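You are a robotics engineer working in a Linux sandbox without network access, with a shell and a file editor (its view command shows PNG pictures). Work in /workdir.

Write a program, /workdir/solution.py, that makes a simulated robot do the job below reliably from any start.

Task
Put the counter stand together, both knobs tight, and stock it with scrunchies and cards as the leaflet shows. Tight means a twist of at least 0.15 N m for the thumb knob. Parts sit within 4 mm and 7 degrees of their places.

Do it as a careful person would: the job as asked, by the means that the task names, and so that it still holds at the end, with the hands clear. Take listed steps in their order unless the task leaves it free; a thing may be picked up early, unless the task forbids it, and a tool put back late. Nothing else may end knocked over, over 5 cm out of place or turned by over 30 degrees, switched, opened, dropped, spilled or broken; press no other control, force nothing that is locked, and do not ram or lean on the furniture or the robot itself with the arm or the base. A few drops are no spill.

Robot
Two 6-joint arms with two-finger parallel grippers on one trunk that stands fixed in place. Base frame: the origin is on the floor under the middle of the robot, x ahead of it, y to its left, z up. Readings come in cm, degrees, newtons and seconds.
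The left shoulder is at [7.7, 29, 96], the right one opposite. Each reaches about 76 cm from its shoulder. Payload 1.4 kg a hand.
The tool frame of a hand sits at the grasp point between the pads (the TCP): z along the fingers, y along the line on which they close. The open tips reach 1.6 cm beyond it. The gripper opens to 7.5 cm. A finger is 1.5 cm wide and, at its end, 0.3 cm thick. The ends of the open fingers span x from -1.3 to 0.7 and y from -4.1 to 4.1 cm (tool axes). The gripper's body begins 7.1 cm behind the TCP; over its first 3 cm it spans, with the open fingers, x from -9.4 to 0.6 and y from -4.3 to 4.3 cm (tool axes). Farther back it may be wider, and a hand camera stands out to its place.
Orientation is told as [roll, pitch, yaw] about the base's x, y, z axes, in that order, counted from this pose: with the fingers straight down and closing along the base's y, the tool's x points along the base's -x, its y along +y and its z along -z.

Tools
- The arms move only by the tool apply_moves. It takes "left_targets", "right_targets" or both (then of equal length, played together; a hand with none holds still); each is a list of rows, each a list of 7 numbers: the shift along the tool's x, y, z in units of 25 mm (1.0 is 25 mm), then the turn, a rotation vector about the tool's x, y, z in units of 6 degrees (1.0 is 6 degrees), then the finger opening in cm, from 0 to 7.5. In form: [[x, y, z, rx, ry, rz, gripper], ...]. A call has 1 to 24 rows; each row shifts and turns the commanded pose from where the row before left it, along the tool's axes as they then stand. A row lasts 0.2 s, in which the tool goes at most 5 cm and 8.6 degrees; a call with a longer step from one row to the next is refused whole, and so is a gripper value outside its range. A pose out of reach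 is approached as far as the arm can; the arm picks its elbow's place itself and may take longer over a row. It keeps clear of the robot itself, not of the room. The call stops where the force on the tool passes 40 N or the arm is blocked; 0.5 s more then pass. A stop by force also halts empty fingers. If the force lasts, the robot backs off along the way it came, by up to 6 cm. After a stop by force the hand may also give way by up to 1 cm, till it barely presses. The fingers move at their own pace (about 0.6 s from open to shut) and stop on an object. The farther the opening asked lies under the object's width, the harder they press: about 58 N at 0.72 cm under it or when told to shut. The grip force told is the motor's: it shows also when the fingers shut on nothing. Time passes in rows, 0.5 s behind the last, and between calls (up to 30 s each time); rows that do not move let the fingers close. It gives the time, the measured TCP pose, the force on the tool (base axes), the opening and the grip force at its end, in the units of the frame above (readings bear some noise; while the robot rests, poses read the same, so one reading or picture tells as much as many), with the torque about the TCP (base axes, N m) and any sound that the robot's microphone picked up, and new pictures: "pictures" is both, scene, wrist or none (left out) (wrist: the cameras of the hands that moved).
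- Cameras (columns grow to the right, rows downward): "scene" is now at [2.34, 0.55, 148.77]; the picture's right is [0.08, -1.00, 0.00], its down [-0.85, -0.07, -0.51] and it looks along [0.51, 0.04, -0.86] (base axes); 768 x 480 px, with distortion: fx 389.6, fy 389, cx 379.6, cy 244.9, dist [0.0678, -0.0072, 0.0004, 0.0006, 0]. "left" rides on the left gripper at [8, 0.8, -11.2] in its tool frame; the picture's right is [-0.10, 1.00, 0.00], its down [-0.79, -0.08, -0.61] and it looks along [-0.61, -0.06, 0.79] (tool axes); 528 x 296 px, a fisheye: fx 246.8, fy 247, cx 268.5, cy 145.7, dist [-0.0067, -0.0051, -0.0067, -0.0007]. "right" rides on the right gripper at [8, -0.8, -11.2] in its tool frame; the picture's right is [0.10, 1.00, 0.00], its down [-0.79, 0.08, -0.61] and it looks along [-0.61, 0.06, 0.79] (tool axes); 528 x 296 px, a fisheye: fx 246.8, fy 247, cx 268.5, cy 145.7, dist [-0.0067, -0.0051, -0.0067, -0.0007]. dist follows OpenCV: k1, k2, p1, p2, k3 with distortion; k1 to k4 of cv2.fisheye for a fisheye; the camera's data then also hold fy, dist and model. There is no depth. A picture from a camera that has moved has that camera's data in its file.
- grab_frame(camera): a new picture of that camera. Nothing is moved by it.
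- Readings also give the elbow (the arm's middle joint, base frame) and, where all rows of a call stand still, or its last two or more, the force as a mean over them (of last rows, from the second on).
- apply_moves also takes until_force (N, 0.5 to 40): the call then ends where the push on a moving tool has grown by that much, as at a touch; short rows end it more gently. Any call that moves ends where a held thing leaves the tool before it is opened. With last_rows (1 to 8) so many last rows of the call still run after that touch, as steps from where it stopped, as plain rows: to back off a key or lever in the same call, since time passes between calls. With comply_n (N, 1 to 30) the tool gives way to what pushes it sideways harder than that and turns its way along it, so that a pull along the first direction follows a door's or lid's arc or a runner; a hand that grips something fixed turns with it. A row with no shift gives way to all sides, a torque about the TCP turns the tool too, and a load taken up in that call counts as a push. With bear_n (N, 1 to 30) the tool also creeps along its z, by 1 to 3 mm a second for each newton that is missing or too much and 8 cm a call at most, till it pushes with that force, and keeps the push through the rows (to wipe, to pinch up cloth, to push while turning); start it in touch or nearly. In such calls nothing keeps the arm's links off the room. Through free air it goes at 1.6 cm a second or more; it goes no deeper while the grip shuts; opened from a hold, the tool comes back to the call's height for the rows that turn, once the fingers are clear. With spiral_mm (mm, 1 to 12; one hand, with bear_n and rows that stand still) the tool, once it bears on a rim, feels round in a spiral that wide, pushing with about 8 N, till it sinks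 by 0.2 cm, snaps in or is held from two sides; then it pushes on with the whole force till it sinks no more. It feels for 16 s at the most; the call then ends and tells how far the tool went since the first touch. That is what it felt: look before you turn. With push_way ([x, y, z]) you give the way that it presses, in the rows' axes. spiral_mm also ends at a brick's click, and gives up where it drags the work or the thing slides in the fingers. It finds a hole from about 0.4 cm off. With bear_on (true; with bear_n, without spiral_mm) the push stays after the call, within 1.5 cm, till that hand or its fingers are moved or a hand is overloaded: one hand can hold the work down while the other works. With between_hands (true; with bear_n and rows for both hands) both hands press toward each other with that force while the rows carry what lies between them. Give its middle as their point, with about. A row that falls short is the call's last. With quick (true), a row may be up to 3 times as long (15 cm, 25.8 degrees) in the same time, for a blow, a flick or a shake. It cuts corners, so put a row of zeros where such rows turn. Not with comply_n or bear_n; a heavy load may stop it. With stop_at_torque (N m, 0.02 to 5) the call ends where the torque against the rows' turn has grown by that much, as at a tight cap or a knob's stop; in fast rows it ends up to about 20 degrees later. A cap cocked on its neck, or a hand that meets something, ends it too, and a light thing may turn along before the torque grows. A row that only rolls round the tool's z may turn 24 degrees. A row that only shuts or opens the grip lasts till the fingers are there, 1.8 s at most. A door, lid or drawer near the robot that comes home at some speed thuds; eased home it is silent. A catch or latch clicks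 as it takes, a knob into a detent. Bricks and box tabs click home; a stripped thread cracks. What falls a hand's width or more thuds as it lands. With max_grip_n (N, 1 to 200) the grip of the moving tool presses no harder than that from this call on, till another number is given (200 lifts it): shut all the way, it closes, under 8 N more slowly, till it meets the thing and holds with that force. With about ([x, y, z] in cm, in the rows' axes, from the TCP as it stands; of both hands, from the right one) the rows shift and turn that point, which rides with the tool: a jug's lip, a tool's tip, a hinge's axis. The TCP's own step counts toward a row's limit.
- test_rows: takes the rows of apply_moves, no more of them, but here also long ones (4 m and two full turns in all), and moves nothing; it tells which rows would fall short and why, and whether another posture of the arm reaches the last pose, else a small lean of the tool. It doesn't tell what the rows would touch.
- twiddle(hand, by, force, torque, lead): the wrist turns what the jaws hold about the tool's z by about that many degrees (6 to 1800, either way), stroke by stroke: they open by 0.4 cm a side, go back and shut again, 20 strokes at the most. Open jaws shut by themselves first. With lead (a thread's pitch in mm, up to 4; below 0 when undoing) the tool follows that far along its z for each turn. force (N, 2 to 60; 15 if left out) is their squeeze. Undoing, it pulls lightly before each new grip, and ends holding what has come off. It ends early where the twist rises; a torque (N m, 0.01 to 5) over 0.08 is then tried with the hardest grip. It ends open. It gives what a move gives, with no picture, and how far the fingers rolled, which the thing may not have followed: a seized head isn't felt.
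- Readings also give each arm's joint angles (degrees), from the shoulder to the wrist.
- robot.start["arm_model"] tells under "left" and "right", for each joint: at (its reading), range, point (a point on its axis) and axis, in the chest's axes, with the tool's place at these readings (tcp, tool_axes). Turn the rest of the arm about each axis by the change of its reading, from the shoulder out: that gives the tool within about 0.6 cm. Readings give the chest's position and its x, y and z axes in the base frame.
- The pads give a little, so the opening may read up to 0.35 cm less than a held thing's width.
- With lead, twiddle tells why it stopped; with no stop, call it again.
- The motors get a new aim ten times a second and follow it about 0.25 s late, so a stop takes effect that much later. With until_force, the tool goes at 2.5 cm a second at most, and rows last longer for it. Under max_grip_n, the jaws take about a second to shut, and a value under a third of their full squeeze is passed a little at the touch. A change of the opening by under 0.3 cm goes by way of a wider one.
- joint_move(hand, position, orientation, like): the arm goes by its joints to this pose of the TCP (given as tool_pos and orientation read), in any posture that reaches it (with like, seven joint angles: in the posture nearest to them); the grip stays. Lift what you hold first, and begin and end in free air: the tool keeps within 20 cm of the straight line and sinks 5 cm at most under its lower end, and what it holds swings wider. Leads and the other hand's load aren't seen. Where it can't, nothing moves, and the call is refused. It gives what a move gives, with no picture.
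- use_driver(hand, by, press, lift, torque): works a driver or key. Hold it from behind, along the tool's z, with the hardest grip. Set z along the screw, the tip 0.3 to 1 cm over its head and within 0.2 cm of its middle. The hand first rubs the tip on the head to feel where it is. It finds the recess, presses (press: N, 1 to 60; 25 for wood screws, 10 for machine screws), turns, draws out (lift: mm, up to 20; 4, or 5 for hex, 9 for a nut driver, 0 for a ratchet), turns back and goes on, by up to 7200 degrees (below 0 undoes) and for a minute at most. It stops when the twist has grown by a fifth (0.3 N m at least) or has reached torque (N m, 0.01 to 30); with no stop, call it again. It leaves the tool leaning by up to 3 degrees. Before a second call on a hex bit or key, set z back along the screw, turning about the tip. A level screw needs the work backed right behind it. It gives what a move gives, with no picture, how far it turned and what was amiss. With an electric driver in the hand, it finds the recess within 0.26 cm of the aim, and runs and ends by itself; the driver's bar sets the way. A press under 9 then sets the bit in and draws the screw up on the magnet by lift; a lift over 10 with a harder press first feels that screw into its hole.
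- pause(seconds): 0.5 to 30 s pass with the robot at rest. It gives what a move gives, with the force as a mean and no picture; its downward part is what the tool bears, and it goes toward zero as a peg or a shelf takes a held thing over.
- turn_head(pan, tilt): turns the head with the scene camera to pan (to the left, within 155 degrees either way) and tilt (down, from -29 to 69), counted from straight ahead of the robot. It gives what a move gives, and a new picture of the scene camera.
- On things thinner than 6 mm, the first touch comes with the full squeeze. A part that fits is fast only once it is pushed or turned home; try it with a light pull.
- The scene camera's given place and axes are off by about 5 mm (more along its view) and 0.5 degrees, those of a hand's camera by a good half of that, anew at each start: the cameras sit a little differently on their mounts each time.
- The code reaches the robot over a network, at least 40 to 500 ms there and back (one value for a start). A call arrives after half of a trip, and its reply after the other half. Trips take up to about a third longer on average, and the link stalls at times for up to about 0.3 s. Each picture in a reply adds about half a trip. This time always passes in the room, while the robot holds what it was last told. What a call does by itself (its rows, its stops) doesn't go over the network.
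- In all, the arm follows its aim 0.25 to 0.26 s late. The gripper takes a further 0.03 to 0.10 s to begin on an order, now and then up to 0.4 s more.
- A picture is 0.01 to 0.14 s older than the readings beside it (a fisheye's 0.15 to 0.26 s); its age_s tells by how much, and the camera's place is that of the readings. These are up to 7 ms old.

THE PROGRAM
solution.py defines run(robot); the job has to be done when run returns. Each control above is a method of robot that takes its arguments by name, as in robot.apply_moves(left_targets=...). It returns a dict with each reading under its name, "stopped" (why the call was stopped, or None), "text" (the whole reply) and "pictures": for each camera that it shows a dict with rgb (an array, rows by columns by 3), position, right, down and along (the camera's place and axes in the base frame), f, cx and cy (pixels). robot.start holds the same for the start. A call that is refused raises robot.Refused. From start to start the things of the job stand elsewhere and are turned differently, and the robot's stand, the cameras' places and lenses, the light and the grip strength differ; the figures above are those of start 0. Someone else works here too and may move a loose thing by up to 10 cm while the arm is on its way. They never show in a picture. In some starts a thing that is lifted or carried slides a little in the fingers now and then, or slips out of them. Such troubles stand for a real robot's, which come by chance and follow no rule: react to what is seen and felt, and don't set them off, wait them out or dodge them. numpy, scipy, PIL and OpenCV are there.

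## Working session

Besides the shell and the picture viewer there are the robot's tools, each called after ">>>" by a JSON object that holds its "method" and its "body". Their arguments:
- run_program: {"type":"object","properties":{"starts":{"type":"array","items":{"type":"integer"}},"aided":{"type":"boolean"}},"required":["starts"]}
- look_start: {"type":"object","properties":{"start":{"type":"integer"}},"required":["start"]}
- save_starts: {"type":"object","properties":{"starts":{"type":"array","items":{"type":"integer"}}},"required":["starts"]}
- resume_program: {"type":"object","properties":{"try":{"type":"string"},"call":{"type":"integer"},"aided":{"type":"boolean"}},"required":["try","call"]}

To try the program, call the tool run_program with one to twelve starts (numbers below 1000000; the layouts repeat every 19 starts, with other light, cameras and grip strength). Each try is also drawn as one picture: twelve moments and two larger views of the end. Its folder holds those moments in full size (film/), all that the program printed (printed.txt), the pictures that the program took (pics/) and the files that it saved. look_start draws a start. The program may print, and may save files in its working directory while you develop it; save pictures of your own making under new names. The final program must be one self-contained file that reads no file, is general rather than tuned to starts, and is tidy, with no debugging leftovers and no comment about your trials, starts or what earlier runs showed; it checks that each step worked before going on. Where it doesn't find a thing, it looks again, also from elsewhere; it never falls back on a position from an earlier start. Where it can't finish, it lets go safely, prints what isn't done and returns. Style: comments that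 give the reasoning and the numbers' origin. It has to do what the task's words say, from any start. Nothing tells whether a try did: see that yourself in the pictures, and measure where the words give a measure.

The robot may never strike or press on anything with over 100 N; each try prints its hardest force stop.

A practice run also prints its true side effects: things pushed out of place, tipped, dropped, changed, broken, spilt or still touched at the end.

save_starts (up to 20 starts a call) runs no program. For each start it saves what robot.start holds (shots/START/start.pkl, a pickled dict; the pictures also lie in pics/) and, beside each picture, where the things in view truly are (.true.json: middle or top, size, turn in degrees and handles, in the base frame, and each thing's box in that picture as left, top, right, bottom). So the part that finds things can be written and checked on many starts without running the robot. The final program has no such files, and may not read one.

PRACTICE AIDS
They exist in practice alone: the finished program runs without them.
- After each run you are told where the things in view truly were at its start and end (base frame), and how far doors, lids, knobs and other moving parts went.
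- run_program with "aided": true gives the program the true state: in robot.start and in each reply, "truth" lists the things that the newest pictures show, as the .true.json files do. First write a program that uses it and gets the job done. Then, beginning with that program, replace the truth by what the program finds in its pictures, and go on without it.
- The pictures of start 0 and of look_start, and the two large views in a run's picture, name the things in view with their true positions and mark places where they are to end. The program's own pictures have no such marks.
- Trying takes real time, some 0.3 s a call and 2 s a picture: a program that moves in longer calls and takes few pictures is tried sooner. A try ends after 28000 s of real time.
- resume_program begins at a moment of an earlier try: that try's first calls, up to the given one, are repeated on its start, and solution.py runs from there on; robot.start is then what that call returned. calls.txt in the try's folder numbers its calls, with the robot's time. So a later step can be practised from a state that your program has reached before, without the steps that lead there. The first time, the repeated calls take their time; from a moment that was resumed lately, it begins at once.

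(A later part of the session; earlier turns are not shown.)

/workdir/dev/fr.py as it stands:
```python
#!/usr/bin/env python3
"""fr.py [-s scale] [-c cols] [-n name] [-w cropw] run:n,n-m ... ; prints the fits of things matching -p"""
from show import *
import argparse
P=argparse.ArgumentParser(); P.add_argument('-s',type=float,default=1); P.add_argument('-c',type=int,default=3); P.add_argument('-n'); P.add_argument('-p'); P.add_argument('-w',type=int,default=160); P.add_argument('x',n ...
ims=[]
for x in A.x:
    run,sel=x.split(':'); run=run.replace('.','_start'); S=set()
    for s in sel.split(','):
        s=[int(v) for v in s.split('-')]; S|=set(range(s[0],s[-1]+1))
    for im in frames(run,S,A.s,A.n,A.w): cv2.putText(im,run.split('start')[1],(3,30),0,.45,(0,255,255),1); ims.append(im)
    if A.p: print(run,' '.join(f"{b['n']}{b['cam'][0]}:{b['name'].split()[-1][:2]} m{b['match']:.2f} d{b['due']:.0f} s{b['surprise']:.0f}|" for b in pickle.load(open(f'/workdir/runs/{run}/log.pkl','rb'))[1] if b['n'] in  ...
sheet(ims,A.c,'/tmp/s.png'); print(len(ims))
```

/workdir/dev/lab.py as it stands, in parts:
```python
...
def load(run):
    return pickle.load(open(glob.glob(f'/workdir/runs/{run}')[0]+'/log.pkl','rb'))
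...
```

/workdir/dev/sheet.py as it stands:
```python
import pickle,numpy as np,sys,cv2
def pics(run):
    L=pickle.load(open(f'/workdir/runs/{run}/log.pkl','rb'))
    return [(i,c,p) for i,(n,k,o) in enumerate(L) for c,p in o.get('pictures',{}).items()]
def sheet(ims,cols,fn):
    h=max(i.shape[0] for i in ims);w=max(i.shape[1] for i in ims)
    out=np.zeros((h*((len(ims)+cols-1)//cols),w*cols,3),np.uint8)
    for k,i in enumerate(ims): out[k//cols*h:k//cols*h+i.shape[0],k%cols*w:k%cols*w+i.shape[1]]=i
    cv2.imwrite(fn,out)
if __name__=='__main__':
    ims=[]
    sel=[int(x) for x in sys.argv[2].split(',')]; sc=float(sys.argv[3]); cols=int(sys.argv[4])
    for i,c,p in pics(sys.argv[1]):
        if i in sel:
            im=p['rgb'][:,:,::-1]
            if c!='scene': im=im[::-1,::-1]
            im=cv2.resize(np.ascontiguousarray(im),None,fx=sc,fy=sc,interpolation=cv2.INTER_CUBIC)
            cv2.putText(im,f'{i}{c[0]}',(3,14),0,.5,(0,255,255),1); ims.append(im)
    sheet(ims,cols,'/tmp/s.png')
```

```bash
cd /workdir/dev && cat D; grep -n -E "haul|seen.*plinth|CHECK|TROUBLE|stroke" ../runs/049_start83/printed.txt | cut -c1-220 | head -60; cat p50_arm.py
```

```text
#!/bin/sh
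# D 036.19 from to [width]
awk -F'[][ ]' -v a=$2 -v b=$3 '$2>=a && $2<=b' /workdir/runs/$(echo $1|sed 's/\./_start/')/debug.txt | grep -v -E "rehearsed|> [a-z_]* stops so far" | sed -E 's/ +/ /g; s/ [0-9]+s\]/]/' | cut -c1-${4:-150}
# ---------------------------------------------------------------- the arms
# The chain of robot.start["arm_model"], brought to a posture with the upper arm upright
# and the rest level: each joint's place on the link before it, and its axis.
LINKS = (((0, 0, 0), 2), ((2, 0, 0), 1), ((0, 0, 26.4), 1), ((24.5, 0, 6), 1), ((7.4, 0, 0), 2), ((0, 0, 0), 0))
FLANGE = shift(16.63, 0, -4.4) @ turn(EY, 90)
LIMITS = np.array([[-120, -60, -66, -88, -88, -118], [120, 118, 76, 88, 88, 118]]) * DEG
MASSES = ((1, 1.3, (0, 0, 13)), (2, 1.0, (12, 0, 5)), (3, 0.45, (6, 0, 4)), (5, 1.1, (6, 0, -0.3)))  # link, kg, where
FRICTION = np.array([0.25, 0.72, 0.52, 0.42, 0.42, 0.37]) * DEG  # how far each joint trails its command
BACKLASH = np.array([0.16, 0.05, 0.01, 0.04, 0.05, 0.03]) * DEG  # and how far the link trails the reading
DROOP = np.array([0, -0.15, -0.15, 0, 0, 0]) * DEG  # makes up for the weight that the motors leave uncarried
STIFFNESS = np.array([80, 80, 80, 10, 10, 10])  # N m per radian
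WIDE = 7.5

# One finger with its pad in the plane y = 0, fitted to its outline in the hand cameras.
WAIST = [(0.4, 0, -0.37), (0.4, 0.66, -0.37), (-2.07, 0, -0.37), (-2.07, 0.4, -0.37)]
FINGER = [WAIST + [(0.4, 0, 1.55), (0.4, 0.3, 1.55), (-0.7, 0, 1.55), (-0.7, 0.1, 1.55)],
          WAIST + [(0.4, 0.3, -4.07), (0.4, 2.35, -4.07), (-4.55, 0.1, -4.07), (-4.55, 1.5, -4.07)]]
KNUCKLE = [(x, y, z) for x, z in ((0.6, -3.8), (-4.6, -3.8), (0.6, -7.2), (-9.4, -7.2), (-9.4, -5.8)) for y in (0, 2.9)]
FINGERS = {side: sum((solid("black", np.multiply(part, (1, side, 1))) for part in FINGER),
                     solid(None, np.multiply(KNUCKLE, (1, side, 1)))) for side in (-1, 1)}
PALM = (box(None, (-9.4, 0.8), (-4.6, 4.6), (-10, -5.9)) + box(None, (-7.6, -1.2), (-3.2, 3.2), (-20, -10))
        + box(None, (-1, 9.8), (-2, 2), (-13.3, -10.2)))
LIMBS = {1: box(None, (-4.5, 4.5), (-5, 5), (-11, 31)), 2: box(None, (-4, 28), (-4.5, 4.5), (0, 10)),
         3: box(None, (-3.5, 11), (-4.5, 4.5), (-3.5, 9))}
DECK = box(None, (-8, 17.2), (-44, 44), (79.5, 84.6)) + box(None, (-6, 6), (-7, 7), (84, 155))

# The same as balls (x, y, z, radius), to keep the moving arm clear of things.
FINGER_BALLS = np.array([(-0.15, 0.15, 1.15, 0.42), (-0.15, 0.3, 0.2, 0.55), (-1.1, 0.25, 0.1, 0.5),
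                         (-0.4, 0.65, -1.4, 0.8), (-2.1, 0.55, -1.5, 0.7), (-0.7, 1.2, -3.4, 1.2),
                         (-3.1, 1.0, -3.5, 1.1)] + [(x, 1.4, -6, 1.4) for x in (-0.7, -3.2, -5.7, -8.1)])
PALM_BALLS = np.array([(x, y, -8.3, 1.5) for x in (-0.7, -4.4, -8.1) for y in (-3, 0, 3)]
                      + [(-4.4, 0, -11.5, 3.2), (-4.4, 0, -16.6, 3.6), (8.3, -0.6, -11.7, 1.6),
                         (8.3, 0.6, -11.7, 1.6), (5, 0, -11.9, 1.3), (2, 0, -12, 1.3)])
LIMB_BALLS = {2: np.array([(0, 0, 0, 5.5), (8, 0, 6, 4), (16, 0, 6, 4), (24.5, 0, 6, 4.5)]),
              3: np.array([(7.4, 0, 5.5, 3.8), (3.5, 0, 3, 3.5)])}


class Trouble(Exception):
    """A step did not go as planned; whoever catches this looks again and starts it over."""


def tool_axes(yaw, tilt=0.0, roll=0.0):
    """Fingers down, then swung `tilt` away from the camera's side, which faces heading `yaw`."""
    return turn(EZ, yaw) @ turn(EY, 180 - tilt) @ turn(EZ, roll)


def between(start, end, count):
    """Poses along a straight line, without the first."""
    twist = twist_to(start, end)
    return np.array([moved(start, twist * (i + 1) / count) for i in range(count)])


class Linkage:
    """An arm's kinematics and their errors: each joint has an offset and sags under its load."""

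    def __init__(self, belief, sign):
        self.belief, self.base = belief, shift(6, 30 * sign, 96)
        self.lean = self.base @ turn(EY, -0.9) @ inv(self.base)
        self.offsets = Numbers(belief, np.array([0, 0.4, 0, 0.5, 0, 0]) * DEG,
                               np.array([0.75, 0.5, 0.9, 3.2, 1.7, 1.8]) * DEG)
        self.sag = Numbers(belief, np.array([0, 0.04, 0, 0.4, 0.75, 0]) * DEG,
                           np.array([0.01, 0.02, 0.12, 0.2, 0.2, 0.01]) * DEG)
        self.read, self.slack = np.zeros(6), np.zeros(6)

    def frames(self, joints):
        """Poses of the six links and the tool, for one posture or an array of them."""
        out, at = [], self.base
        for (offset, axis), value in zip(LINKS, np.moveaxis(joints, -1, 0)):
            step = np.tile(pose(offset), np.shape(value) + (1, 1))
            a, b = (axis + 1) % 3, (axis + 2) % 3
            step[..., a, a] = step[..., b, b] = np.cos(value)
            step[..., b, a], step[..., a, b] = np.sin(value), -np.sin(value)
            at = at @ step
            out.append(at)
        return out + [at @ FLANGE]

    def solve(self, tools):
        """Joint angles for tool poses, elbow up; NaN where out of reach."""
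        wrist = inv(self.base) @ tools @ inv(FLANGE)
        x, y, z = np.moveaxis(wrist[..., :3, 3], -1, 0)
        swing = np.arctan2(y, x)
        cos, sin = np.cos(swing)[..., None], np.sin(swing)[..., None]
        outward, sideways = cos * wrist[..., 0, :] + sin * wrist[..., 1, :], cos * wrist[..., 1, :] - sin * wrist[..., 0, :]
        pitch = np.arctan2(-wrist[..., 2, 0], outward[..., 0])
        out, up = np.hypot(x, y) - 2 - 7.4 * np.cos(pitch), z + 7.4 * np.sin(pitch)
        upper, fore, span = 26.4, np.hypot(24.5, 6), np.hypot(out, up)
        span = np.where((span > 8) & (span < upper + fore - 0.35), span, np.nan)
        shoulder = np.arctan2(out, up) - np.arccos((upper ** 2 + span ** 2 - fore ** 2) / (2 * upper * span))
        slope = np.arctan2(upper * np.cos(shoulder) - up, out - upper * np.sin(shoulder)) + np.arctan2(6, 24.5)
        return np.stack([swing, shoulder, slope - shoulder, pitch - slope, np.arcsin(np.clip(sideways[..., 0], -1, 1)),
                         np.arctan2(-sideways[..., 2], sideways[..., 1])], -1)

    def loads(self, joints):
        """Gravity's torque on each joint, N m."""
        frames = self.frames(joints)
        out = np.zeros(np.shape(joints))
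        for link, mass, where in MASSES:
            place = frames[link] @ np.r_[where, 1]
            for j in range(1, link + 1):
                lever, axis = place - frames[j][..., 3], frames[j][..., LINKS[j][1]]
                out[..., j] += 0.098 * mass * (lever[..., 0] * axis[..., 1] - lever[..., 1] * axis[..., 0])
        return out

    def error(self, joints):
        return self.offsets.values + self.sag.values * self.loads(joints)

    @property
    def at(self):
        return self.lean @ self.frames(self.read + self.error(self.read) + self.slack)[-1]

    def motion(self, joints):
        """The tool's twist for a unit turn of each joint."""
        frames = self.frames(joints)
        return np.transpose([twist_map(inv(frame) @ frames[-1])[:, 3 + axis] for frame, (_, axis) in zip(frames, LINKS)])

    def rates(self):
        motion = self.motion(self.read + self.error(self.read))
        out = np.zeros((6, len(self.belief.doubt)))
        out[:, self.offsets.slot], out[:, self.sag.slot] = motion, motion * self.loads(self.read)
        return out


class Arm:
    """Moves one hand. Poses are where the fingers truly are; joints are as the motors read them."""

    def __init__(self, rig, side):
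        self.rig, self.side, self.sign = rig, side, 1 if side == "left" else -1
        self.linkage = Linkage(rig.belief, self.sign)
        self.mount = Node(rig.belief, self.linkage, np.eye(4), spread(0.4, 0.4))
        self.tool = Node(rig.belief, self.mount, np.eye(4), self.PLAY)
        self.load, self.hold, self.way_out = None, None, None
        self.dead_ends = []  # poses to which no way was found
        self.note(rig.robot.start)
        self.aim, self.opening = self.reading, WIDE
        self.goal, self.lead, self.trim = self.linkage.read, np.zeros(6), np.zeros(6)
        self.stale = np.inf
        self.bracket = inv(self.reading) @ View(rig.robot.start["pictures"][side]).at
        self.camera = Node(rig.belief, self.tool, self.bracket, spread(0.28, 0.28))

    PLAY = spread(0.07, 0.16)  # what the calibration leaves unexplained from posture to posture

    def note(self, reply):
        """Takes in the readings of a reply."""
        if self.side + "_tool_pos" in reply:
            self.width = reply[self.side + "_gripper_width"]
            self.force = np.array(reply[self.side + "_contact_force"])
            self.torque = np.array(reply[self.side + "_ft_torque"])
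            axes = Rotation.from_euler("xyz", reply[self.side + "_orientation"], degrees=True).as_matrix()
            joints = np.delete(reply[self.side + "_joint angles"], 2) - np.array([0, 0, 90, 0, 90, 0])
            self.read(pose(reply[self.side + "_tool_pos"], axes) @ tool_axes(0),
                      joints * [-self.sign, 1, 1, 1, self.sign, -self.sign] * DEG, 1.0)

    def read(self, reading, joints, trust):
        """Joint angles and the tool's pose are both told rounded; together they are finer."""
        scale = np.repeat([0.1, 1.0], 3)
        rates = scale[:, None] * self.linkage.motion(joints)
        miss = scale * twist_to(self.linkage.frames(joints)[-1], reading)
        joints = joints + np.linalg.solve(rates.T @ rates + trust * np.eye(6), rates.T @ miss)
        keep = np.exp(-abs(joints - self.linkage.read).sum() / (30 * DEG))
        self.reading, self.linkage.read = reading, joints
        self.tool.local = moved(np.eye(4), keep * twist_to(np.eye(4), self.tool.local))
        self.tool.loosen((1 - keep ** 2) * self.PLAY, keep)

    @property
    def at(self):
        return self.tool.at

    def joints_for(self, tools):
        joints = self.linkage.solve(inv(self.linkage.lean) @ tools @ inv(self.mount.local @ self.tool.local))
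        return joints - self.linkage.error(joints)

    def leeway(self, joints):
        """Degrees to the nearest joint limit; negative if out of reach. Straightening the elbow gains little."""
        room = np.minimum((joints - LIMITS[0]) * (1, 1, 0.2, 1, 1, 1) - (0, 0, 0.6 * DEG, 0, 0, 0), LIMITS[1] - joints)
        return np.nan_to_num(room.min(-1) / DEG, nan=-99)

    def fingers(self):
        return sum((FINGERS[side].placed(shift(y=side * self.width / 2)) for side in (-1, 1)), PALM)

    def body(self):
        frames = self.linkage.frames(self.linkage.read)
        return sum((limb.bulk(frames[link]) for link, limb in LIMBS.items()), self.fingers().bulk(self.at))

    def balls(self, joints, opening, load=None):
        """Middles, for each of some postures, and radii of the balls of hand and forearm and a load's points."""
        frames = self.linkage.lean @ self.linkage.frames(joints + self.linkage.error(joints))
        hand = [PALM_BALLS] + [(FINGER_BALLS + (0, opening / 2, 0, 0)) * (1, side, 1, 1) for side in (-1, 1)]
        if load is not None:
            hand.append(np.c_[load, np.zeros(len(load))])
        groups = [(frames[-1] @ self.mount.local, np.concatenate(hand))]
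        groups += [(frames[link], balls) for link, balls in LIMB_BALLS.items()]
        return (np.concatenate([balls[:, :3] @ at[:, :3, :3].transpose(0, 2, 1) + at[:, None, :3, 3]
                                for at, balls in groups], 1), np.concatenate([balls[:, 3] for _, balls in groups]))

    def clearance(self, joints, obstacles, opening, load=None):
        """The least gap to obstacles, the table and the arm's own base, for each of some postures."""
        points, radii = self.balls(joints, opening, load)
        points = points.reshape(-1, 3)
        gaps = np.minimum(obstacles.near(points, 8).gap(points), points[:, 2] - TABLE)
        gaps = np.minimum(gaps, np.maximum(norm(points[:, :2] - self.linkage.base[:2, 3]) - 8, points[:, 2] - 102))
        return (gaps.reshape(len(joints), -1) - radii).min(1)

    def apart(self, joints, others=None):
        """The least gap to the other arm, for each of some postures of this one or of both."""
        other = self.rig.other(self)
        mine, radii = self.balls(joints, WIDE, self.carried())
        its, its_radii = other.balls(other.linkage.read[None] if others is None else others, WIDE, other.carried())
        return (norm(mine[:, :, None] - its[:, None]) - radii[:, None] - its_radii).min((1, 2))

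    def rows(self, aims):
        """Rows for apply_moves that lead through commanded poses."""
        rows = []
        for aim in aims:
            twist = twist_to(self.aim, aim)
            count = int(max(norm(twist[:3]) / 4.8, norm(twist[3:]) / (8.3 * DEG))) + 1
            for step in between(self.aim, aim, count):
                twist, self.aim = twist_to(self.aim, step), step
                rows.append([*(twist[:3] / 2.5).round(5).tolist(), *(twist[3:] / (6 * DEG)).round(5).tolist(),
                             float(self.opening)])
        self.stale += len(rows)
        return rows

    def lose_aim(self):
        """The robot has moved its command itself; the reading is the best guess of it."""
        self.aim, self.stale = self.reading, np.inf
        self.goal, self.lead = self.linkage.read, np.zeros(6)

    def steps(self, commands):
        """Rows for commanded joint angles."""
        joints = self.linkage.read
        for command in commands:
            step = np.clip(joints, command - FRICTION, command + FRICTION) - joints
            joints, self.linkage.slack = joints + step, np.clip(self.linkage.slack - step, -BACKLASH, BACKLASH)
        return self.rows(self.linkage.frames(np.clip(commands, *LIMITS))[-1])

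    def leading(self, postures):
        """Commands for postures, each joint led by the friction that holds it back."""
        commands = []
        for joints in postures:
            self.lead = np.clip(self.lead + 4 * (joints - self.goal), -FRICTION, FRICTION)
            self.goal = joints
            commands.append(joints + self.lead + self.trim)
        return commands + commands[-1:]  # a still row lets the arm catch up

    def play(self, commands, **options):
        return self.rig.move({self: self.steps(commands)}, **options)

    def follow(self, postures, **options):
        return self.play(self.leading(postures), **options)

    def reach(self, tools):
        joints = self.joints_for(tools)
        if self.leeway(joints).min() < -1:
            raise Trouble(f"the {self.side} arm does not reach")
        return joints

    def line(self, target, step=1.0, **options):
        """Moves the tool straight to a pose, `step` cm a row."""
        twist = twist_to(self.at, target)
        count = int(max(norm(twist[:3]), norm(twist[3:]) / (4 * DEG)) / step) + 1
        return self.follow(self.reach(between(self.at, target, count)), **options)

    def home_in(self, target, back=EZ, within=0.1, about=np.zeros(3), tries=3):
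        """Brings a point of the tool exactly to its place, coming from the side `back`.

        The joints stick and then jump by some millimetres, so nudging does not converge.
        The same short run-up, repeated with the last miss taken off, does.
        """
        goal = self.reach(target)
        run_up = self.reach(pose(back) @ target) - goal
        way = np.where(run_up < 0, 1, -1)
        goal = goal + way * BACKLASH
        run_up = -way * (2 * FRICTION + np.maximum(abs(run_up), 0.35 * DEG))
        for _ in range(tries):
            self.goal, self.lead = goal, way * FRICTION
            self.play([goal + self.lead + self.trim + part * run_up for part in (1, 1, 0.55, 0.28, 0.1, 0, 0)])
            miss = put(target, about) - put(self.at, about)
            if norm(np.cross(miss, unit(back))).max() < within and norm(miss).max() < within + 0.15:
                return
            self.trim = np.clip(self.trim + 0.75 * (goal - self.linkage.read), -3.5 * FRICTION, 3.5 * FRICTION)

    def peck(self, target, about, depth, offsets=(0, 0.06, -0.06)):
        """Takes points of the tool straight down through their places. Tells whether they sank in.

        Only the three middle joints move in that, so a stroke strays in their plane alone.
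        It is rehearsed to just above the place, and then made at a few offsets in that plane.
        """
        self.take_aim()
        self.home_in(shift(z=0.8) @ target, within=0.05, about=about, tries=5)
        still, out, shifted = self.goal, np.array([np.cos(self.goal[0]), np.sin(self.goal[0]), 0]), target
        middle = np.array([0, 1, 1, 1, 0, 0])
        self.lead = self.lead * middle  # the others would creep on under their lead

        def stroke(offset, end):
            heights = np.r_[1.2, 1.2, np.arange(1.0, end - 0.01, -0.2)]
            postures = self.reach(np.array([pose(offset * out + height * EZ) @ shifted for height in heights]))
            self.follow(np.where(middle, postures, still))
            return np.reshape(put(self.at, about) - put(target, about), (-1, 3))

        for _ in range(3):
            miss = stroke(0, 0.2).mean(0) - 0.2 * EZ
            dbg('  rehearsed', miss, miss @ out, np.cross(out, miss)[2])
            shifted = pose(-0.7 * (miss @ out * out + miss[2] * EZ)) @ shifted
            if abs(miss @ out) < 0.05:
                break
        for offset in offsets:
            ends = stroke(offset, -depth)
            dbg('  pecked', offset, ends.ravel())
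            if ends[:, 2].max() < -0.45 * depth:
                return True
        return False

    def press(self, tools, forces, about=np.zeros(3), led=False):
        """Goes through poses, a row each, pushing at a point of the tool with forces in N.

        The joints are springs, so a push is a command beyond the pose. Each joint is wound
        up by its own share; a plain step downward would swing the soft wrist aside.
        """
        postures = self.reach(np.array(tools))
        wind = []
        for joints, tool, force in zip(postures, tools, np.broadcast_to(forces, (len(tools), 3))):
            torques = force @ (twist_map(pose(about, tool[:3, :3].T)) @ self.linkage.motion(joints))[:3] / 100
            wind.append(torques / STIFFNESS)
        if led:
            return self.play(np.add(self.leading(postures)[:-1], wind))
        self.goal, self.lead = postures[-1], np.zeros(6)
        return self.play(postures + DROOP + wind)

    def touch_down(self, tool):
        """Sinks from a pose onto what lies just under it, with a push of 2.5 N, and eases off there."""
        self.press([tool] * 7, np.outer((0.5, 1, 1.5, 2, 2.5, 2.5, 2.5), -EZ), led=True)
        dbg('touched', (self.at - tool)[:3, 3], self.force)
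        self.press([self.at] * 2, -0.5 * EZ)

    def twist(self):
        """N m against a clockwise turn: the mean of what is told and of how far the last joint is wound up."""
        return (self.torque[2] + STIFFNESS[5] * (self.linkage.solve(self.aim) - self.linkage.read)[5]) / 2

    def grip(self, opening, **options):
        self.opening = opening
        return self.rig.move({self: self.rows([self.aim])}, **options)

    def take_aim(self):
        """Rows are steps from a command that is never told; a joint move sets it outright.

        The command also creeps by some tenths of a millimetre in a hundred rows.
        """
        if self.stale > 100:
            angles = Rotation.from_matrix((self.reading @ inv(tool_axes(0)))[:3, :3]).as_euler("xyz", degrees=True)
            aim, goal = self.reading, self.linkage.read
            try:
                reply = self.rig.call("joint_move", hand=self.side, position=aim[:3, 3].tolist(), orientation=angles.tolist())
            except self.rig.robot.Refused:
                return
            self.aim, self.goal, self.lead, self.stale = aim, goal, np.zeros(6), np.inf if reply["stopped"] else 0

    def back_out(self):
        """After a step that broke off: both hands let go of fixed things, and this one leaves the way it came in."""
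        for arm in self.rig.arms:
            if not arm.load and arm.opening == 0:
                arm.grip(min(arm.width + 1.2, WIDE))
        way, self.way_out = self.way_out, None
        for part in () if way is None else (1, 0.6, 0.3):
            if self.leeway(self.joints_for(pose(part * way) @ self.at)) > 0:
                return self.line(pose(part * way) @ self.at, 0.5)

    def carried(self):
        return put(self.load.local, self.load.skin) if self.load else None

    def route(self, goal, obstacles):
        """Corner postures of a free way: straight if possible, else arched, else by chance."""
        start, load, opening = self.linkage.read, self.carried(), max(self.width, self.opening)
        ends = self.clearance(np.array([start, goal]), obstacles, opening, load) - 0.15
        tools = self.linkage.frames(np.array([start, goal]))[-1]

        def free(a, b, margin):
            joints = np.linspace(a, b, int(abs(b - a) @ (50, 50, 40, 25, 20, 12) / 2) + 2)
            # Near either end, as much room as there is at that end will do.
            need = np.min([ends[i] + abs(joints - end).sum(1) * 4 for i, end in enumerate((start, goal))], 0)
            return (self.clearance(joints, obstacles, opening, load) >= np.minimum(need, margin)).all()

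        if free(start, goal, 1.8):
            return [goal]
        random = np.random.default_rng(1)
        trees = [[start]], [[goal]]
        for attempt in range(800):
            end, margin = attempt % 2, 1.8 - 0.4 * (attempt // 200)
            if attempt % 200 < 80:
                jog = random.normal(size=3) * (attempt % 200 // 8) * (0.6, 0.6, 0) + (0, 0, 3 + attempt % 8 * 2.5)
                corner, way = self.linkage.solve(pose(jog) @ tools[end]), trees[end][0]
            else:
                way = trees[end][random.integers(len(trees[end]))]
                corner = way[-1] + random.normal(size=6) * 20 * DEG
            corner = np.clip(corner, LIMITS[0] + 3 * DEG, LIMITS[1] - 3 * DEG)
            if np.isnan(corner).any() or not free(way[-1], corner, margin):
                continue
            trees[end].append(way + [corner])
            for other in sorted(trees[1 - end], key=lambda other: len(other) + abs(other[-1] - corner).sum())[:3]:
                if free(corner, other[-1], margin):
                    corners = way + [corner] + other[::-1]
                    return (corners[::-1] if end else corners)[1:]
        return []

    def travel(self, target, opening=None, right_of_way=True):
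        """Goes to a pose round whatever is in the way."""
        self.opening = self.opening if opening is None else opening
        goal, self.way_out = self.reach(target), None
        if right_of_way and self.apart(np.linspace(self.linkage.read, goal, 9)[1:]).min() < 4:
            self.rig.park(self.rig.other(self))
        self.take_aim()
        self.trim = 0.4 * self.trim + 0.6 * DROOP
        postures, corners = [self.linkage.read], self.route(goal, self.rig.obstacles(self))
        if not corners:
            self.dead_ends.append(target)
            raise Trouble(f"no free way for the {self.side} arm")
        for corner in corners:
            fine = np.linspace(postures[-1], corner, 13)
            tools = self.linkage.frames(fine)[-1]
            steps = np.array([twist_to(a, b) for a, b in zip(tools, tools[1:])])
            rows = int(12 * max(norm(steps[:, :3]).max() / 4, norm(steps[:, 3:]).max() / (7.6 * DEG))) + 1
            postures += list(np.linspace(postures[-1], corner, rows + 1)[1:])
        # A half-length last row keeps the arm from overshooting.
        reply = self.follow(postures[1:-1] + [0.25 * postures[-2] + 0.75 * goal, goal])
        if reply["stopped"] or norm(self.at[:3, 3] - target[:3, 3]) > 2.5:
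            raise Trouble(f"the {self.side} arm stopped on its way: {reply['stopped']}")
```

```bash
cd /workdir/dev && grep -E "haul|CHECK|TROUBLE|stroke| seen .*\[\(" ../runs/049_start83/debug.txt | cut -c1-200 | head -60; cat ends.py knobs.py; tail -30 ../runs/049_start83/printed.txt | cut -c1-200
```

```text
[24 63s] CHECKPOINT left wood post
[55 115s] CHECKPOINT right wood post
[92 180s] CHECKPOINT left white upright
[123 235s] CHECKPOINT right white upright
[180 340s] CHECKPOINT left purple scrunchie
[214 406s] haul 35 35 [('post', (40, 0)), ('post', (40, 0))]
[234 452s] hauled 33 1.24 [40.    1.26] 0.0
[242 459s] seen [40.47  0.75] 2.0 [([41.6, 1.7, 75.3], [74.0, 76.6], -86.0)] [([41.0, -15.9, 79.2], [74.8, 83.6], -137.0), ([38.6, 19.2, 79.2], [74.8, 83.6], -96.0)]
[259 485s] CHECKPOINT right teal scrunchie
[279 526s] CHECKPOINT left pink scrunchie
[298 559s] CHECKPOINT right yellow scrunchie
[317 594s] CHECKPOINT left white scrunchie
[337 629s] CHECKPOINT right white scrunchie
[359 671s] CHECKPOINT rail
[399 740s] CHECKPOINT left pink knob
[408 755s] stroke left 28 0.0
[603 1042s] CHECKPOINT right pink knob
[612 1057s] stroke right 30 0.0
[652 1130s] TROUBLE the right arm does not reach
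[655 1136s] CHECKPOINT right pink knob
[849 1405s] CHECKPOINT header
[862 1427s] CHECKPOINT presented
[896 1484s] CHECKPOINT orange card
[937 1550s] CHECKPOINT green card
[967 1601s] CHECKPOINT orange card
[970 1604s] CHECKPOINT red card
[1000 1659s] CHECKPOINT orange card
[1002 1662s] CHECKPOINT blue card
[1032 1715s] CHECKPOINT green card
[1037 1724s] CHECKPOINT end
"""last head picture of each run, cropped to the stand"""
import sys,glob,cv2,numpy as np
from sheet import sheet
ims=[]
for d in sorted(glob.glob('/workdir/runs/'+sys.argv[1])):
    im=cv2.imread(sorted(glob.glob(d+'/pics/*_scene.png'),key=lambda f:int(f.split('/')[-1].split('_')[0]))[-1])
    im=cv2.resize(im[205:425,210:640],None,fx=1.2,fy=1.2,interpolation=cv2.INTER_CUBIC); cv2.putText(im,d.split('start')[1],(3,16),0,.6,(0,255,255),2); ims.append(im)
sheet(ims,3,'/tmp/s.png')
import re,glob,sys
for d in sorted(glob.glob('/workdir/runs/'+sys.argv[1])):
    out=[];on=False
    for l in open(d+'/debug.txt'):
        l=re.sub(' +',' ',l.strip()); t=l.split('] ',1)[-1]
        if 'stroke ' in t: on=True; out.append('\n'+d[-2:]+' '+l.split(' ')[0]+t[6:8]); c=0
        elif 'felt' in t or 'TROUBLE' in t: on=False
        elif on and t.startswith('knob'): out.append(t[5:].split(']')[0]+']')
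        elif on and 'pecked' in t: out.append('P%.2f'%(.8+float(t.split(']')[0].split()[-1])))
        elif on and 'circled' in t: out.append('c'+t.split(']')[0].split()[-1][1:])
    print(' '.join(out)[:520],end='')
The left pink knob is tight at 0.30 N m.
Setback: the right arm does not reach.
The right pink knob is tight at 0.36 N m.
The stand is built and stocked.
```

```bash
cd /workdir/dev && cat > /tmp/pl.py <<'E'
import sys,glob,pickle,re
sys.path.insert(0,'/workdir/dev')
import numpy as np
for d in sorted(glob.glob('/workdir/runs/'+sys.argv[1])):
    log=pickle.load(open(d+'/log.pkl','rb'))[0]
    cks={}
    for l in open(d+'/debug.txt'):
        m=re.match(r'\[(\d+) .*CHECKPOINT (.*)',l)
        if m: cks.setdefault(m.group(2),int(m.group(1)))
    out=[]
    for name in ('rail','left pink knob','right pink knob','header','end'):
        n=cks.get(name)
        if not n: continue
        last=None
        for e in log:
            if e[0]>n: break
            if isinstance(e[3],dict) and e[3].get('truth'):
                for t in e[3]['truth']:
                    if 'plinth' in str(t.get('name',t)): last=t
        out.append(str([last.get(k) for k in last if k in('middle','turn','center','turn_deg')]) if last else None)
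    print(d[-2:],*out)
print(last)
E
OMP_NUM_THREADS=1 timeout 300 python3 /tmp/pl.py '049*'; ./D 049.83 600 665 170
```

```text
57 [] [] [] [] []
59 [] [] [] [] []
77 []
78 [] [] [] [] []
81 [] [] [] [] []
82 [] [] [] [] []
83 [] [] [] [] []
84 [] [] [] [] []
86 [] [] [] [] []
87 [] [] [] [] []
88 []
89 []
{'name': 'stand plinth', 'centre': [55.9, 3.0, 75.3], 'size': [42.0, 11.0, 2.6], 'yaw': -91.0, 'tilt': 0, 'foot_top_z': [74.0, 76.6]}
[600] felt [0.09 0.08 0.1 0.09 0.14 0.27 0.33 0.38] [-0.28 0.17 0.09]
[603] CHECKPOINT right pink knob
[612] stroke right 30 0.0
[613] knob [-0. -0.19 2.42]
[619] knob [ 0.23 -0.19 1.39]
[621] knob [ 0.24 -0.21 1.43]
[630] pecked 0 [ 0.04 0.07 -0.34]
[633] knob [0.01 0.08 0.39]
[635] knob [-0.06 -0.01 0.59] pulled 1.23 0.93
[652] TROUBLE the right arm does not reach
[655] CHECKPOINT right pink knob
```

```bash
cd /workdir/dev && sed -i "s/('middle','turn','center','turn_deg')/('centre','yaw')/; s/last.get(k) for k/(last[k][:2] if k=='centre' else last[k]+90) for k/" /tmp/pl.py && OMP_NUM_THREADS=1 timeout 300 python3 /tmp/pl.py '04[89]*' | cut -c1-150
```

```text
67 [[41.0, 3.4], 4.0] [[40.2, 3.6], 5.0]
74 [[38.1, 3.3], 1.0] [[38.1, 3.3], 1.0] [[38.1, 3.3], 1.0] [[38.1, 3.3], 1.0] [[38.1, 3.3], 1.0]
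77 [[63.1, 3.9], 7.0]
78 [[41.9, 1.7], -1.0] [[41.9, 1.7], -1.0] [[41.9, 1.7], -1.0]
79 [[41.6, 2.4], 1.0] [[41.6, 2.4], 1.0] [[41.6, 2.4], 1.0] [[41.6, 2.4], 1.0] [[41.6, 2.4], 1.0]
80 [[41.1, 1.9], -2.0] [[41.1, 1.9], -2.0] [[41.1, 1.9], -2.0] [[41.1, 1.9], -2.0] [[41.1, 1.9], -2.0]
81 [[40.1, 1.3], -4.0] [[40.1, 1.3], -4.0] [[40.1, 1.3], -4.0] [[40.1, 1.3], -4.0] [[40.1, 1.3], -4.0]
82 [[39.3, 4.4], 1.0] [[39.3, 4.4], 1.0] [[39.3, 4.4], 1.0] [[39.3, 4.4], 1.0] [[39.3, 4.4], 1.0]
83 [[38.9, 1.7], 4.0] [[38.9, 1.7], 4.0] [[38.9, 1.7], 4.0] [[38.9, 1.7], 4.0] [[38.9, 1.7], 4.0]
84 [[39.7, 1.9], 5.0] [[39.7, 1.9], 5.0] [[39.6, 1.9], 5.0] [[39.6, 1.9], 5.0] [[39.6, 1.9], 5.0]
85 [[40.1, 2.8], 4.0] [[40.1, 2.8], 4.0] [[40.1, 2.8], 4.0] [[40.1, 2.8], 4.0] [[40.1, 2.8], 4.0]
86 [[41.4, 2.7], 2.0] [[41.4, 2.7], 2.0]
57 [[39.4, -1.0], 4.0] [[39.4, -1.0], 4.0] [[39.4, -1.0], 4.0] [[39.4, -1.0], 4.0] [[39.4, -1.0], 4.0]
59 [[42.1, 1.7], 0.0] [[42.1, 1.7], 0.0] [[42.1, 1.7], 0.0] [[42.1, 1.7], 0.0] [[42.1, 1.7], 0.0]
77 [[64.0, 3.6], 3.0]
78 [[41.8, 1.7], -1.0] [[41.8, 1.7], -1.0] [[41.8, 1.7], -1.0] [[41.8, 1.7], -1.0] [[41.8, 1.7], -1.0]
81 [[40.1, 1.2], -4.0] [[40.1, 1.2], -4.0] [[40.1, 1.2], -4.0] [[40.0, 1.2], -4.0] [[40.0, 1.2], -4.0]
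82 [[39.2, 4.4], 0.0] [[39.2, 4.4], 0.0] [[39.2, 4.4], 0.0] [[39.2, 4.4], 0.0] [[39.2, 4.4], 0.0]
83 [[41.6, 1.7], 4.0] [[41.6, 1.7], 4.0] [[41.6, 1.7], 4.0] [[43.3, 2.0], 9.0] [[43.3, 2.0], 9.0]
84 [[39.7, 1.9], 4.0] [[39.7, 1.9], 4.0] [[39.7, 1.9], 4.0] [[39.7, 1.9], 4.0] [[39.7, 1.9], 4.0]
86 [[41.6, 3.0], 2.0] [[41.6, 3.0], 2.0] [[41.7, 3.0], 2.0] [[41.7, 3.0], 2.0] [[41.7, 3.0], 2.0]
87 [[40.7, 3.0], 0.0] [[40.7, 3.0], 0.0] [[40.7, 3.1], 0.0] [[40.7, 3.0], 0.0] [[40.7, 3.0], 0.0]
88 [[41.6, 3.5], 0.0]
89 [[55.9, 3.0], -1.0]
{'name': 'stand plinth', 'centre': [55.9, 3.0, 75.3], 'size': [42.0, 11.0, 2.6], 'yaw': -91.0, 'tilt': 0, 'foot_top_z': [74.0, 76.6]}
```

```bash
cd /workdir/dev && cat calls.py; cat > /tmp/c2.py <<'E'
import sys,pickle,numpy as np
d='/workdir/runs/'+sys.argv[1].replace('.','_start'); s=sys.argv[4]
for e in pickle.load(open(d+'/log.pkl','rb'))[0]:
    if int(sys.argv[2])<=e[0]<=int(sys.argv[3]):
        r=e[3]
        if isinstance(r,dict) and s+'_tool_pos' in r:
            print(e[0],e[1],{k:(len(v) if isinstance(v,list) else v) for k,v in e[2].items()},r[s+'_tool_pos'],r[s+'_orientation'],r[s+'_joint angles'],r[s+'_contact_force'],r[s+'_gripper_width'],r['stopped'])
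        else: print(e[0],e[1],e[2])
E
python3 /tmp/c2.py 049.83 634 662 right
```

```text
from lab import *
run=sys.argv[1].replace('.','_start'); a,b=map(int,sys.argv[2:4])
for n,name,k,o in load(run)[0]:
    if a<=n<=b and isinstance(o,dict) and name=='apply_moves':
        for h in ('left','right'):
            if h+'_targets' in k: print(n,h[0],len(k[h+'_targets']),*[o[h+x] for x in ('_tool_pos','_orientation','_contact_force','_gripper_width')],o['stopped'] or '')
634 apply_moves {'right_targets': 8} [45.23, -7.58, 94.97] [4.0, -12.3, -67.7] [28.9, 38.8, 0.0, 58.3, 80.3, 102.6, 95.9] [-3.6, -1.0, -3.1] 2.52 None
635 grab_frame {'camera': 'right'}
636 apply_moves {'right_targets': 4} [45.2, -7.78, 94.22] [4.4, -12.5, -67.8] [28.8, 37.8, 0.0, 61.7, 77.5, 102.8, 95.8] [4.8, 3.8, 2.3] 2.52 None
637 apply_moves {'right_targets': 2} [45.23, -7.69, 94.26] [4.8, -12.4, -67.7] [28.9, 37.5, 0.0, 62.1, 77.0, 102.8, 95.7] [5.7, 4.2, 3.5] 2.52 None
638 apply_moves {'right_targets': 1} [45.08, -7.75, 94.05] [4.4, -12.4, -67.7] [28.9, 37.5, 0.0, 62.6, 77.0, 102.8, 95.8] [4.5, 2.1, 1.7] 3.72 None
639 apply_moves {'right_targets': 3} [44.77, -7.72, 96.34] [4.6, -12.3, -67.6] [29.1, 37.2, 0.0, 57.8, 81.8, 102.7, 95.8] [-5.7, -4.1, -2.8] 3.72 None
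640 joint_move {'hand': 'right', 'position': 3, 'orientation': 3} [44.96, -7.69, 96.23] [4.8, -12.4, -67.7] [29.0, 37.4, 0.0, 57.8, 81.4, 102.8, 95.8] [-1.6, -0.8, -0.6] 3.72 None
641 apply_moves {'right_targets': 24} [53.77, -5.35, 104.12] [-24.6, -19.4, 99.4] [28.9, 46.1, 0.0, 29.3, 74.7, 81.7, -64.0] [-13.1, -6.1, -9.9] 4.02 None
642 apply_moves {'right_targets': 11} [47.92, -7.05, 96.66] [-11.0, -11.8, 138.8] [28.5, 39.6, 0.0, 53.7, 80.2, 75.3, -108.4] [8.2, 5.6, 1.5] 4.02 None
643 grab_frame {'camera': 'right'}
644 apply_moves {'right_targets': 5} [44.97, -9.52, 95.39] [-5.5, -13.9, 136.6] [27.4, 35.1, 0.0, 63.3, 80.9, 75.1, -108.4] [4.5, 2.6, 0.6] 4.02 None
645 apply_moves {'right_targets': 7} [44.98, -9.26, 95.14] [-5.7, -13.8, 136.8] [27.7, 35.2, 0.0, 63.9, 80.0, 75.1, -108.2] [4.8, 1.3, 2.2] 4.02 None
646 apply_moves {'right_targets': 7} [44.94, -9.39, 94.74] [-5.8, -13.7, 136.8] [27.6, 34.7, 0.0, 65.6, 78.6, 75.2, -108.3] [7.5, 2.5, 1.6] 4.02 None
647 grab_frame {'camera': 'right'}
648 apply_moves {'right_targets': 5} [50.88, -7.33, 95.97] [-12.9, -10.1, 137.2] [26.9, 44.2, 0.0, 48.0, 78.9, 76.2, -108.1] [-14.4, -6.9, -8.3] 4.02 None
649 apply_moves {'right_targets': 7} [49.94, -7.52, 95.38] [-11.1, -10.7, 137.4] [27.2, 43.5, 0.0, 50.2, 79.4, 76.3, -108.3] [6.0, 1.9, 0.9] 4.02 None
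650 apply_moves {'right_targets': 7} [49.98, -7.41, 95.53] [-11.4, -10.8, 137.5] [27.2, 43.5, 0.0, 49.9, 79.4, 76.0, -108.3] [3.8, 0.3, -0.8] 4.02 None
651 apply_moves {'right_targets': 7} [49.28, -7.63, 95.16] [-10.3, -11.5, 137.4] [27.3, 42.7, 0.0, 51.8, 79.6, 75.7, -108.4] [5.3, 0.7, 2.3] 4.0 None
652 grab_frame {'camera': 'right'}
653 apply_moves {'right_targets': 6} [52.29, -6.08, 97.99] [-17.8, -8.9, 138.9] [27.2, 44.9, 0.0, 43.2, 78.2, 75.5, -108.5] [-6.9, -2.7, -5.7] 3.99 None
654 apply_moves {'right_targets': 19} [29.72, -46.6, 102.7] [-7.7, -26.0, 28.9] [-39.4, -7.7, 0.0, 101.6, 68.4, 69.2, -63.3] [3.4, -3.9, 4.0] 3.99 None
655 grab_frame {'camera': 'scene'}
656 joint_move {'hand': 'right', 'position': 3, 'orientation': 3} [29.72, -46.61, 102.66] [-7.7, -26.0, 29.0] [-39.4, -7.7, 0.0, 101.6, 68.3, 69.3, -63.3] [-0.8, 0.4, -0.5] 3.99 None
657 apply_moves {'right_targets': 17} [50.57, -6.75, 96.66] [-11.7, -15.2, 116.3] [27.6, 45.6, 0.0, 43.7, 78.2, 75.4, -85.4] [-3.7, -1.5, -2.2] 3.99 None
658 grab_frame {'camera': 'right'}
659 apply_moves {'right_targets': 4} [49.15, -7.11, 96.22] [-8.9, -14.5, 114.9] [28.3, 44.1, 0.0, 46.9, 78.9, 76.3, -84.2] [-5.3, -2.5, -3.8] 3.97 None
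660 apply_moves {'right_targets': 7} [48.88, -6.89, 96.13] [-8.7, -14.6, 115.1] [28.6, 44.0, 0.0, 47.3, 78.9, 76.1, -84.2] [3.7, 1.2, 3.2] 3.97 None
661 apply_moves {'right_targets': 7} [48.77, -6.95, 96.08] [-8.3, -15.0, 114.8] [28.5, 44.0, 0.0, 47.4, 79.0, 75.8, -84.0] [6.6, 2.2, 4.4] 3.97 None
662 apply_moves {'right_targets': 7} [48.75, -6.96, 96.06] [-8.3, -14.6, 114.8] [28.6, 44.0, 0.0, 47.5, 79.0, 76.1, -83.9] [8.9, 4.5, 7.5] 3.97 None
```

```bash
cd /workdir/dev && cat > /tmp/c3.py <<'E'
import sys,pickle,numpy as np
d='/workdir/runs/'+sys.argv[1].replace('.','_start')
for e in pickle.load(open(d+'/log.pkl','rb'))[0]:
    if int(sys.argv[2])<=e[0]<=int(sys.argv[3]):
        r=e[3]
        if isinstance(r,dict) and r.get('truth'):
            print(e[0],e[1],[(t['name'][-8:],t['centre'],t.get('yaw'),t.get('tilt')) for t in r['truth'] if any(k in t['name'] for k in sys.argv[4:])])
E
python3 /tmp/c3.py 049.83 630 660 plinth knob; ./fr.py -s 0.8 -c 3 049.83:635-658
```

```text
630 apply_moves [('d plinth', [41.6, 1.7, 75.3], -86.0, 0)]
631 apply_moves [('d plinth', [41.6, 1.7, 75.3], -86.0, 0)]
632 apply_moves [('d plinth', [41.6, 1.7, 75.3], -86.0, 0)]
633 grab_frame [('d plinth', [41.6, 1.7, 75.3], -86.0, 0)]
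634 apply_moves [('d plinth', [41.6, 1.7, 75.3], -86.0, 0)]
635 grab_frame [('d plinth', [41.6, 1.7, 75.3], -86.0, 0)]
636 apply_moves [('d plinth', [41.6, 1.7, 75.3], -86.0, 0)]
637 apply_moves [('d plinth', [41.6, 1.7, 75.3], -86.0, 0)]
638 apply_moves [('d plinth', [41.6, 1.7, 75.3], -86.0, 0)]
639 apply_moves [('d plinth', [41.6, 1.7, 75.3], -86.0, 0)]
640 joint_move [('d plinth', [41.6, 1.7, 75.3], -86.0, 0)]
641 apply_moves [('d plinth', [41.6, 1.7, 75.3], -86.0, 0)]
642 apply_moves [('d plinth', [41.6, 1.7, 75.3], -86.0, 0)]
643 grab_frame [('d plinth', [41.6, 1.7, 75.3], -86.0, 0)]
644 apply_moves [('d plinth', [41.6, 1.7, 75.3], -86.0, 0)]
645 apply_moves [('d plinth', [41.6, 1.7, 75.3], -86.0, 0)]
646 apply_moves [('d plinth', [41.6, 1.7, 75.3], -86.0, 0)]
647 grab_frame [('d plinth', [41.6, 1.7, 75.3], -86.0, 0)]
648 apply_moves [('d plinth', [43.4, 2.0, 75.3], -81.0, 0)]
649 apply_moves [('d plinth', [43.4, 2.0, 75.3], -81.0, 0)]
650 apply_moves [('d plinth', [43.4, 2.0, 75.3], -81.0, 0)]
651 apply_moves [('d plinth', [43.4, 2.0, 75.3], -81.0, 0)]
652 grab_frame [('d plinth', [43.4, 2.0, 75.3], -81.0, 0)]
653 apply_moves [('d plinth', [43.4, 2.0, 75.3], -81.0, 0)]
654 apply_moves [('d plinth', [43.4, 2.0, 75.3], -81.0, 0)]
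655 grab_frame [('d plinth', [43.4, 2.0, 75.3], -81.0, 0)]
656 joint_move [('d plinth', [43.4, 2.0, 75.3], -81.0, 0)]
657 apply_moves [('d plinth', [43.4, 2.0, 75.3], -81.0, 0)]
658 grab_frame [('d plinth', [43.4, 2.0, 75.3], -81.0, 0)]
659 apply_moves [('d plinth', [43.4, 2.0, 75.3], -81.0, 0)]
660 apply_moves [('d plinth', [43.4, 2.0, 75.3], -81.0, 0)]
6
```

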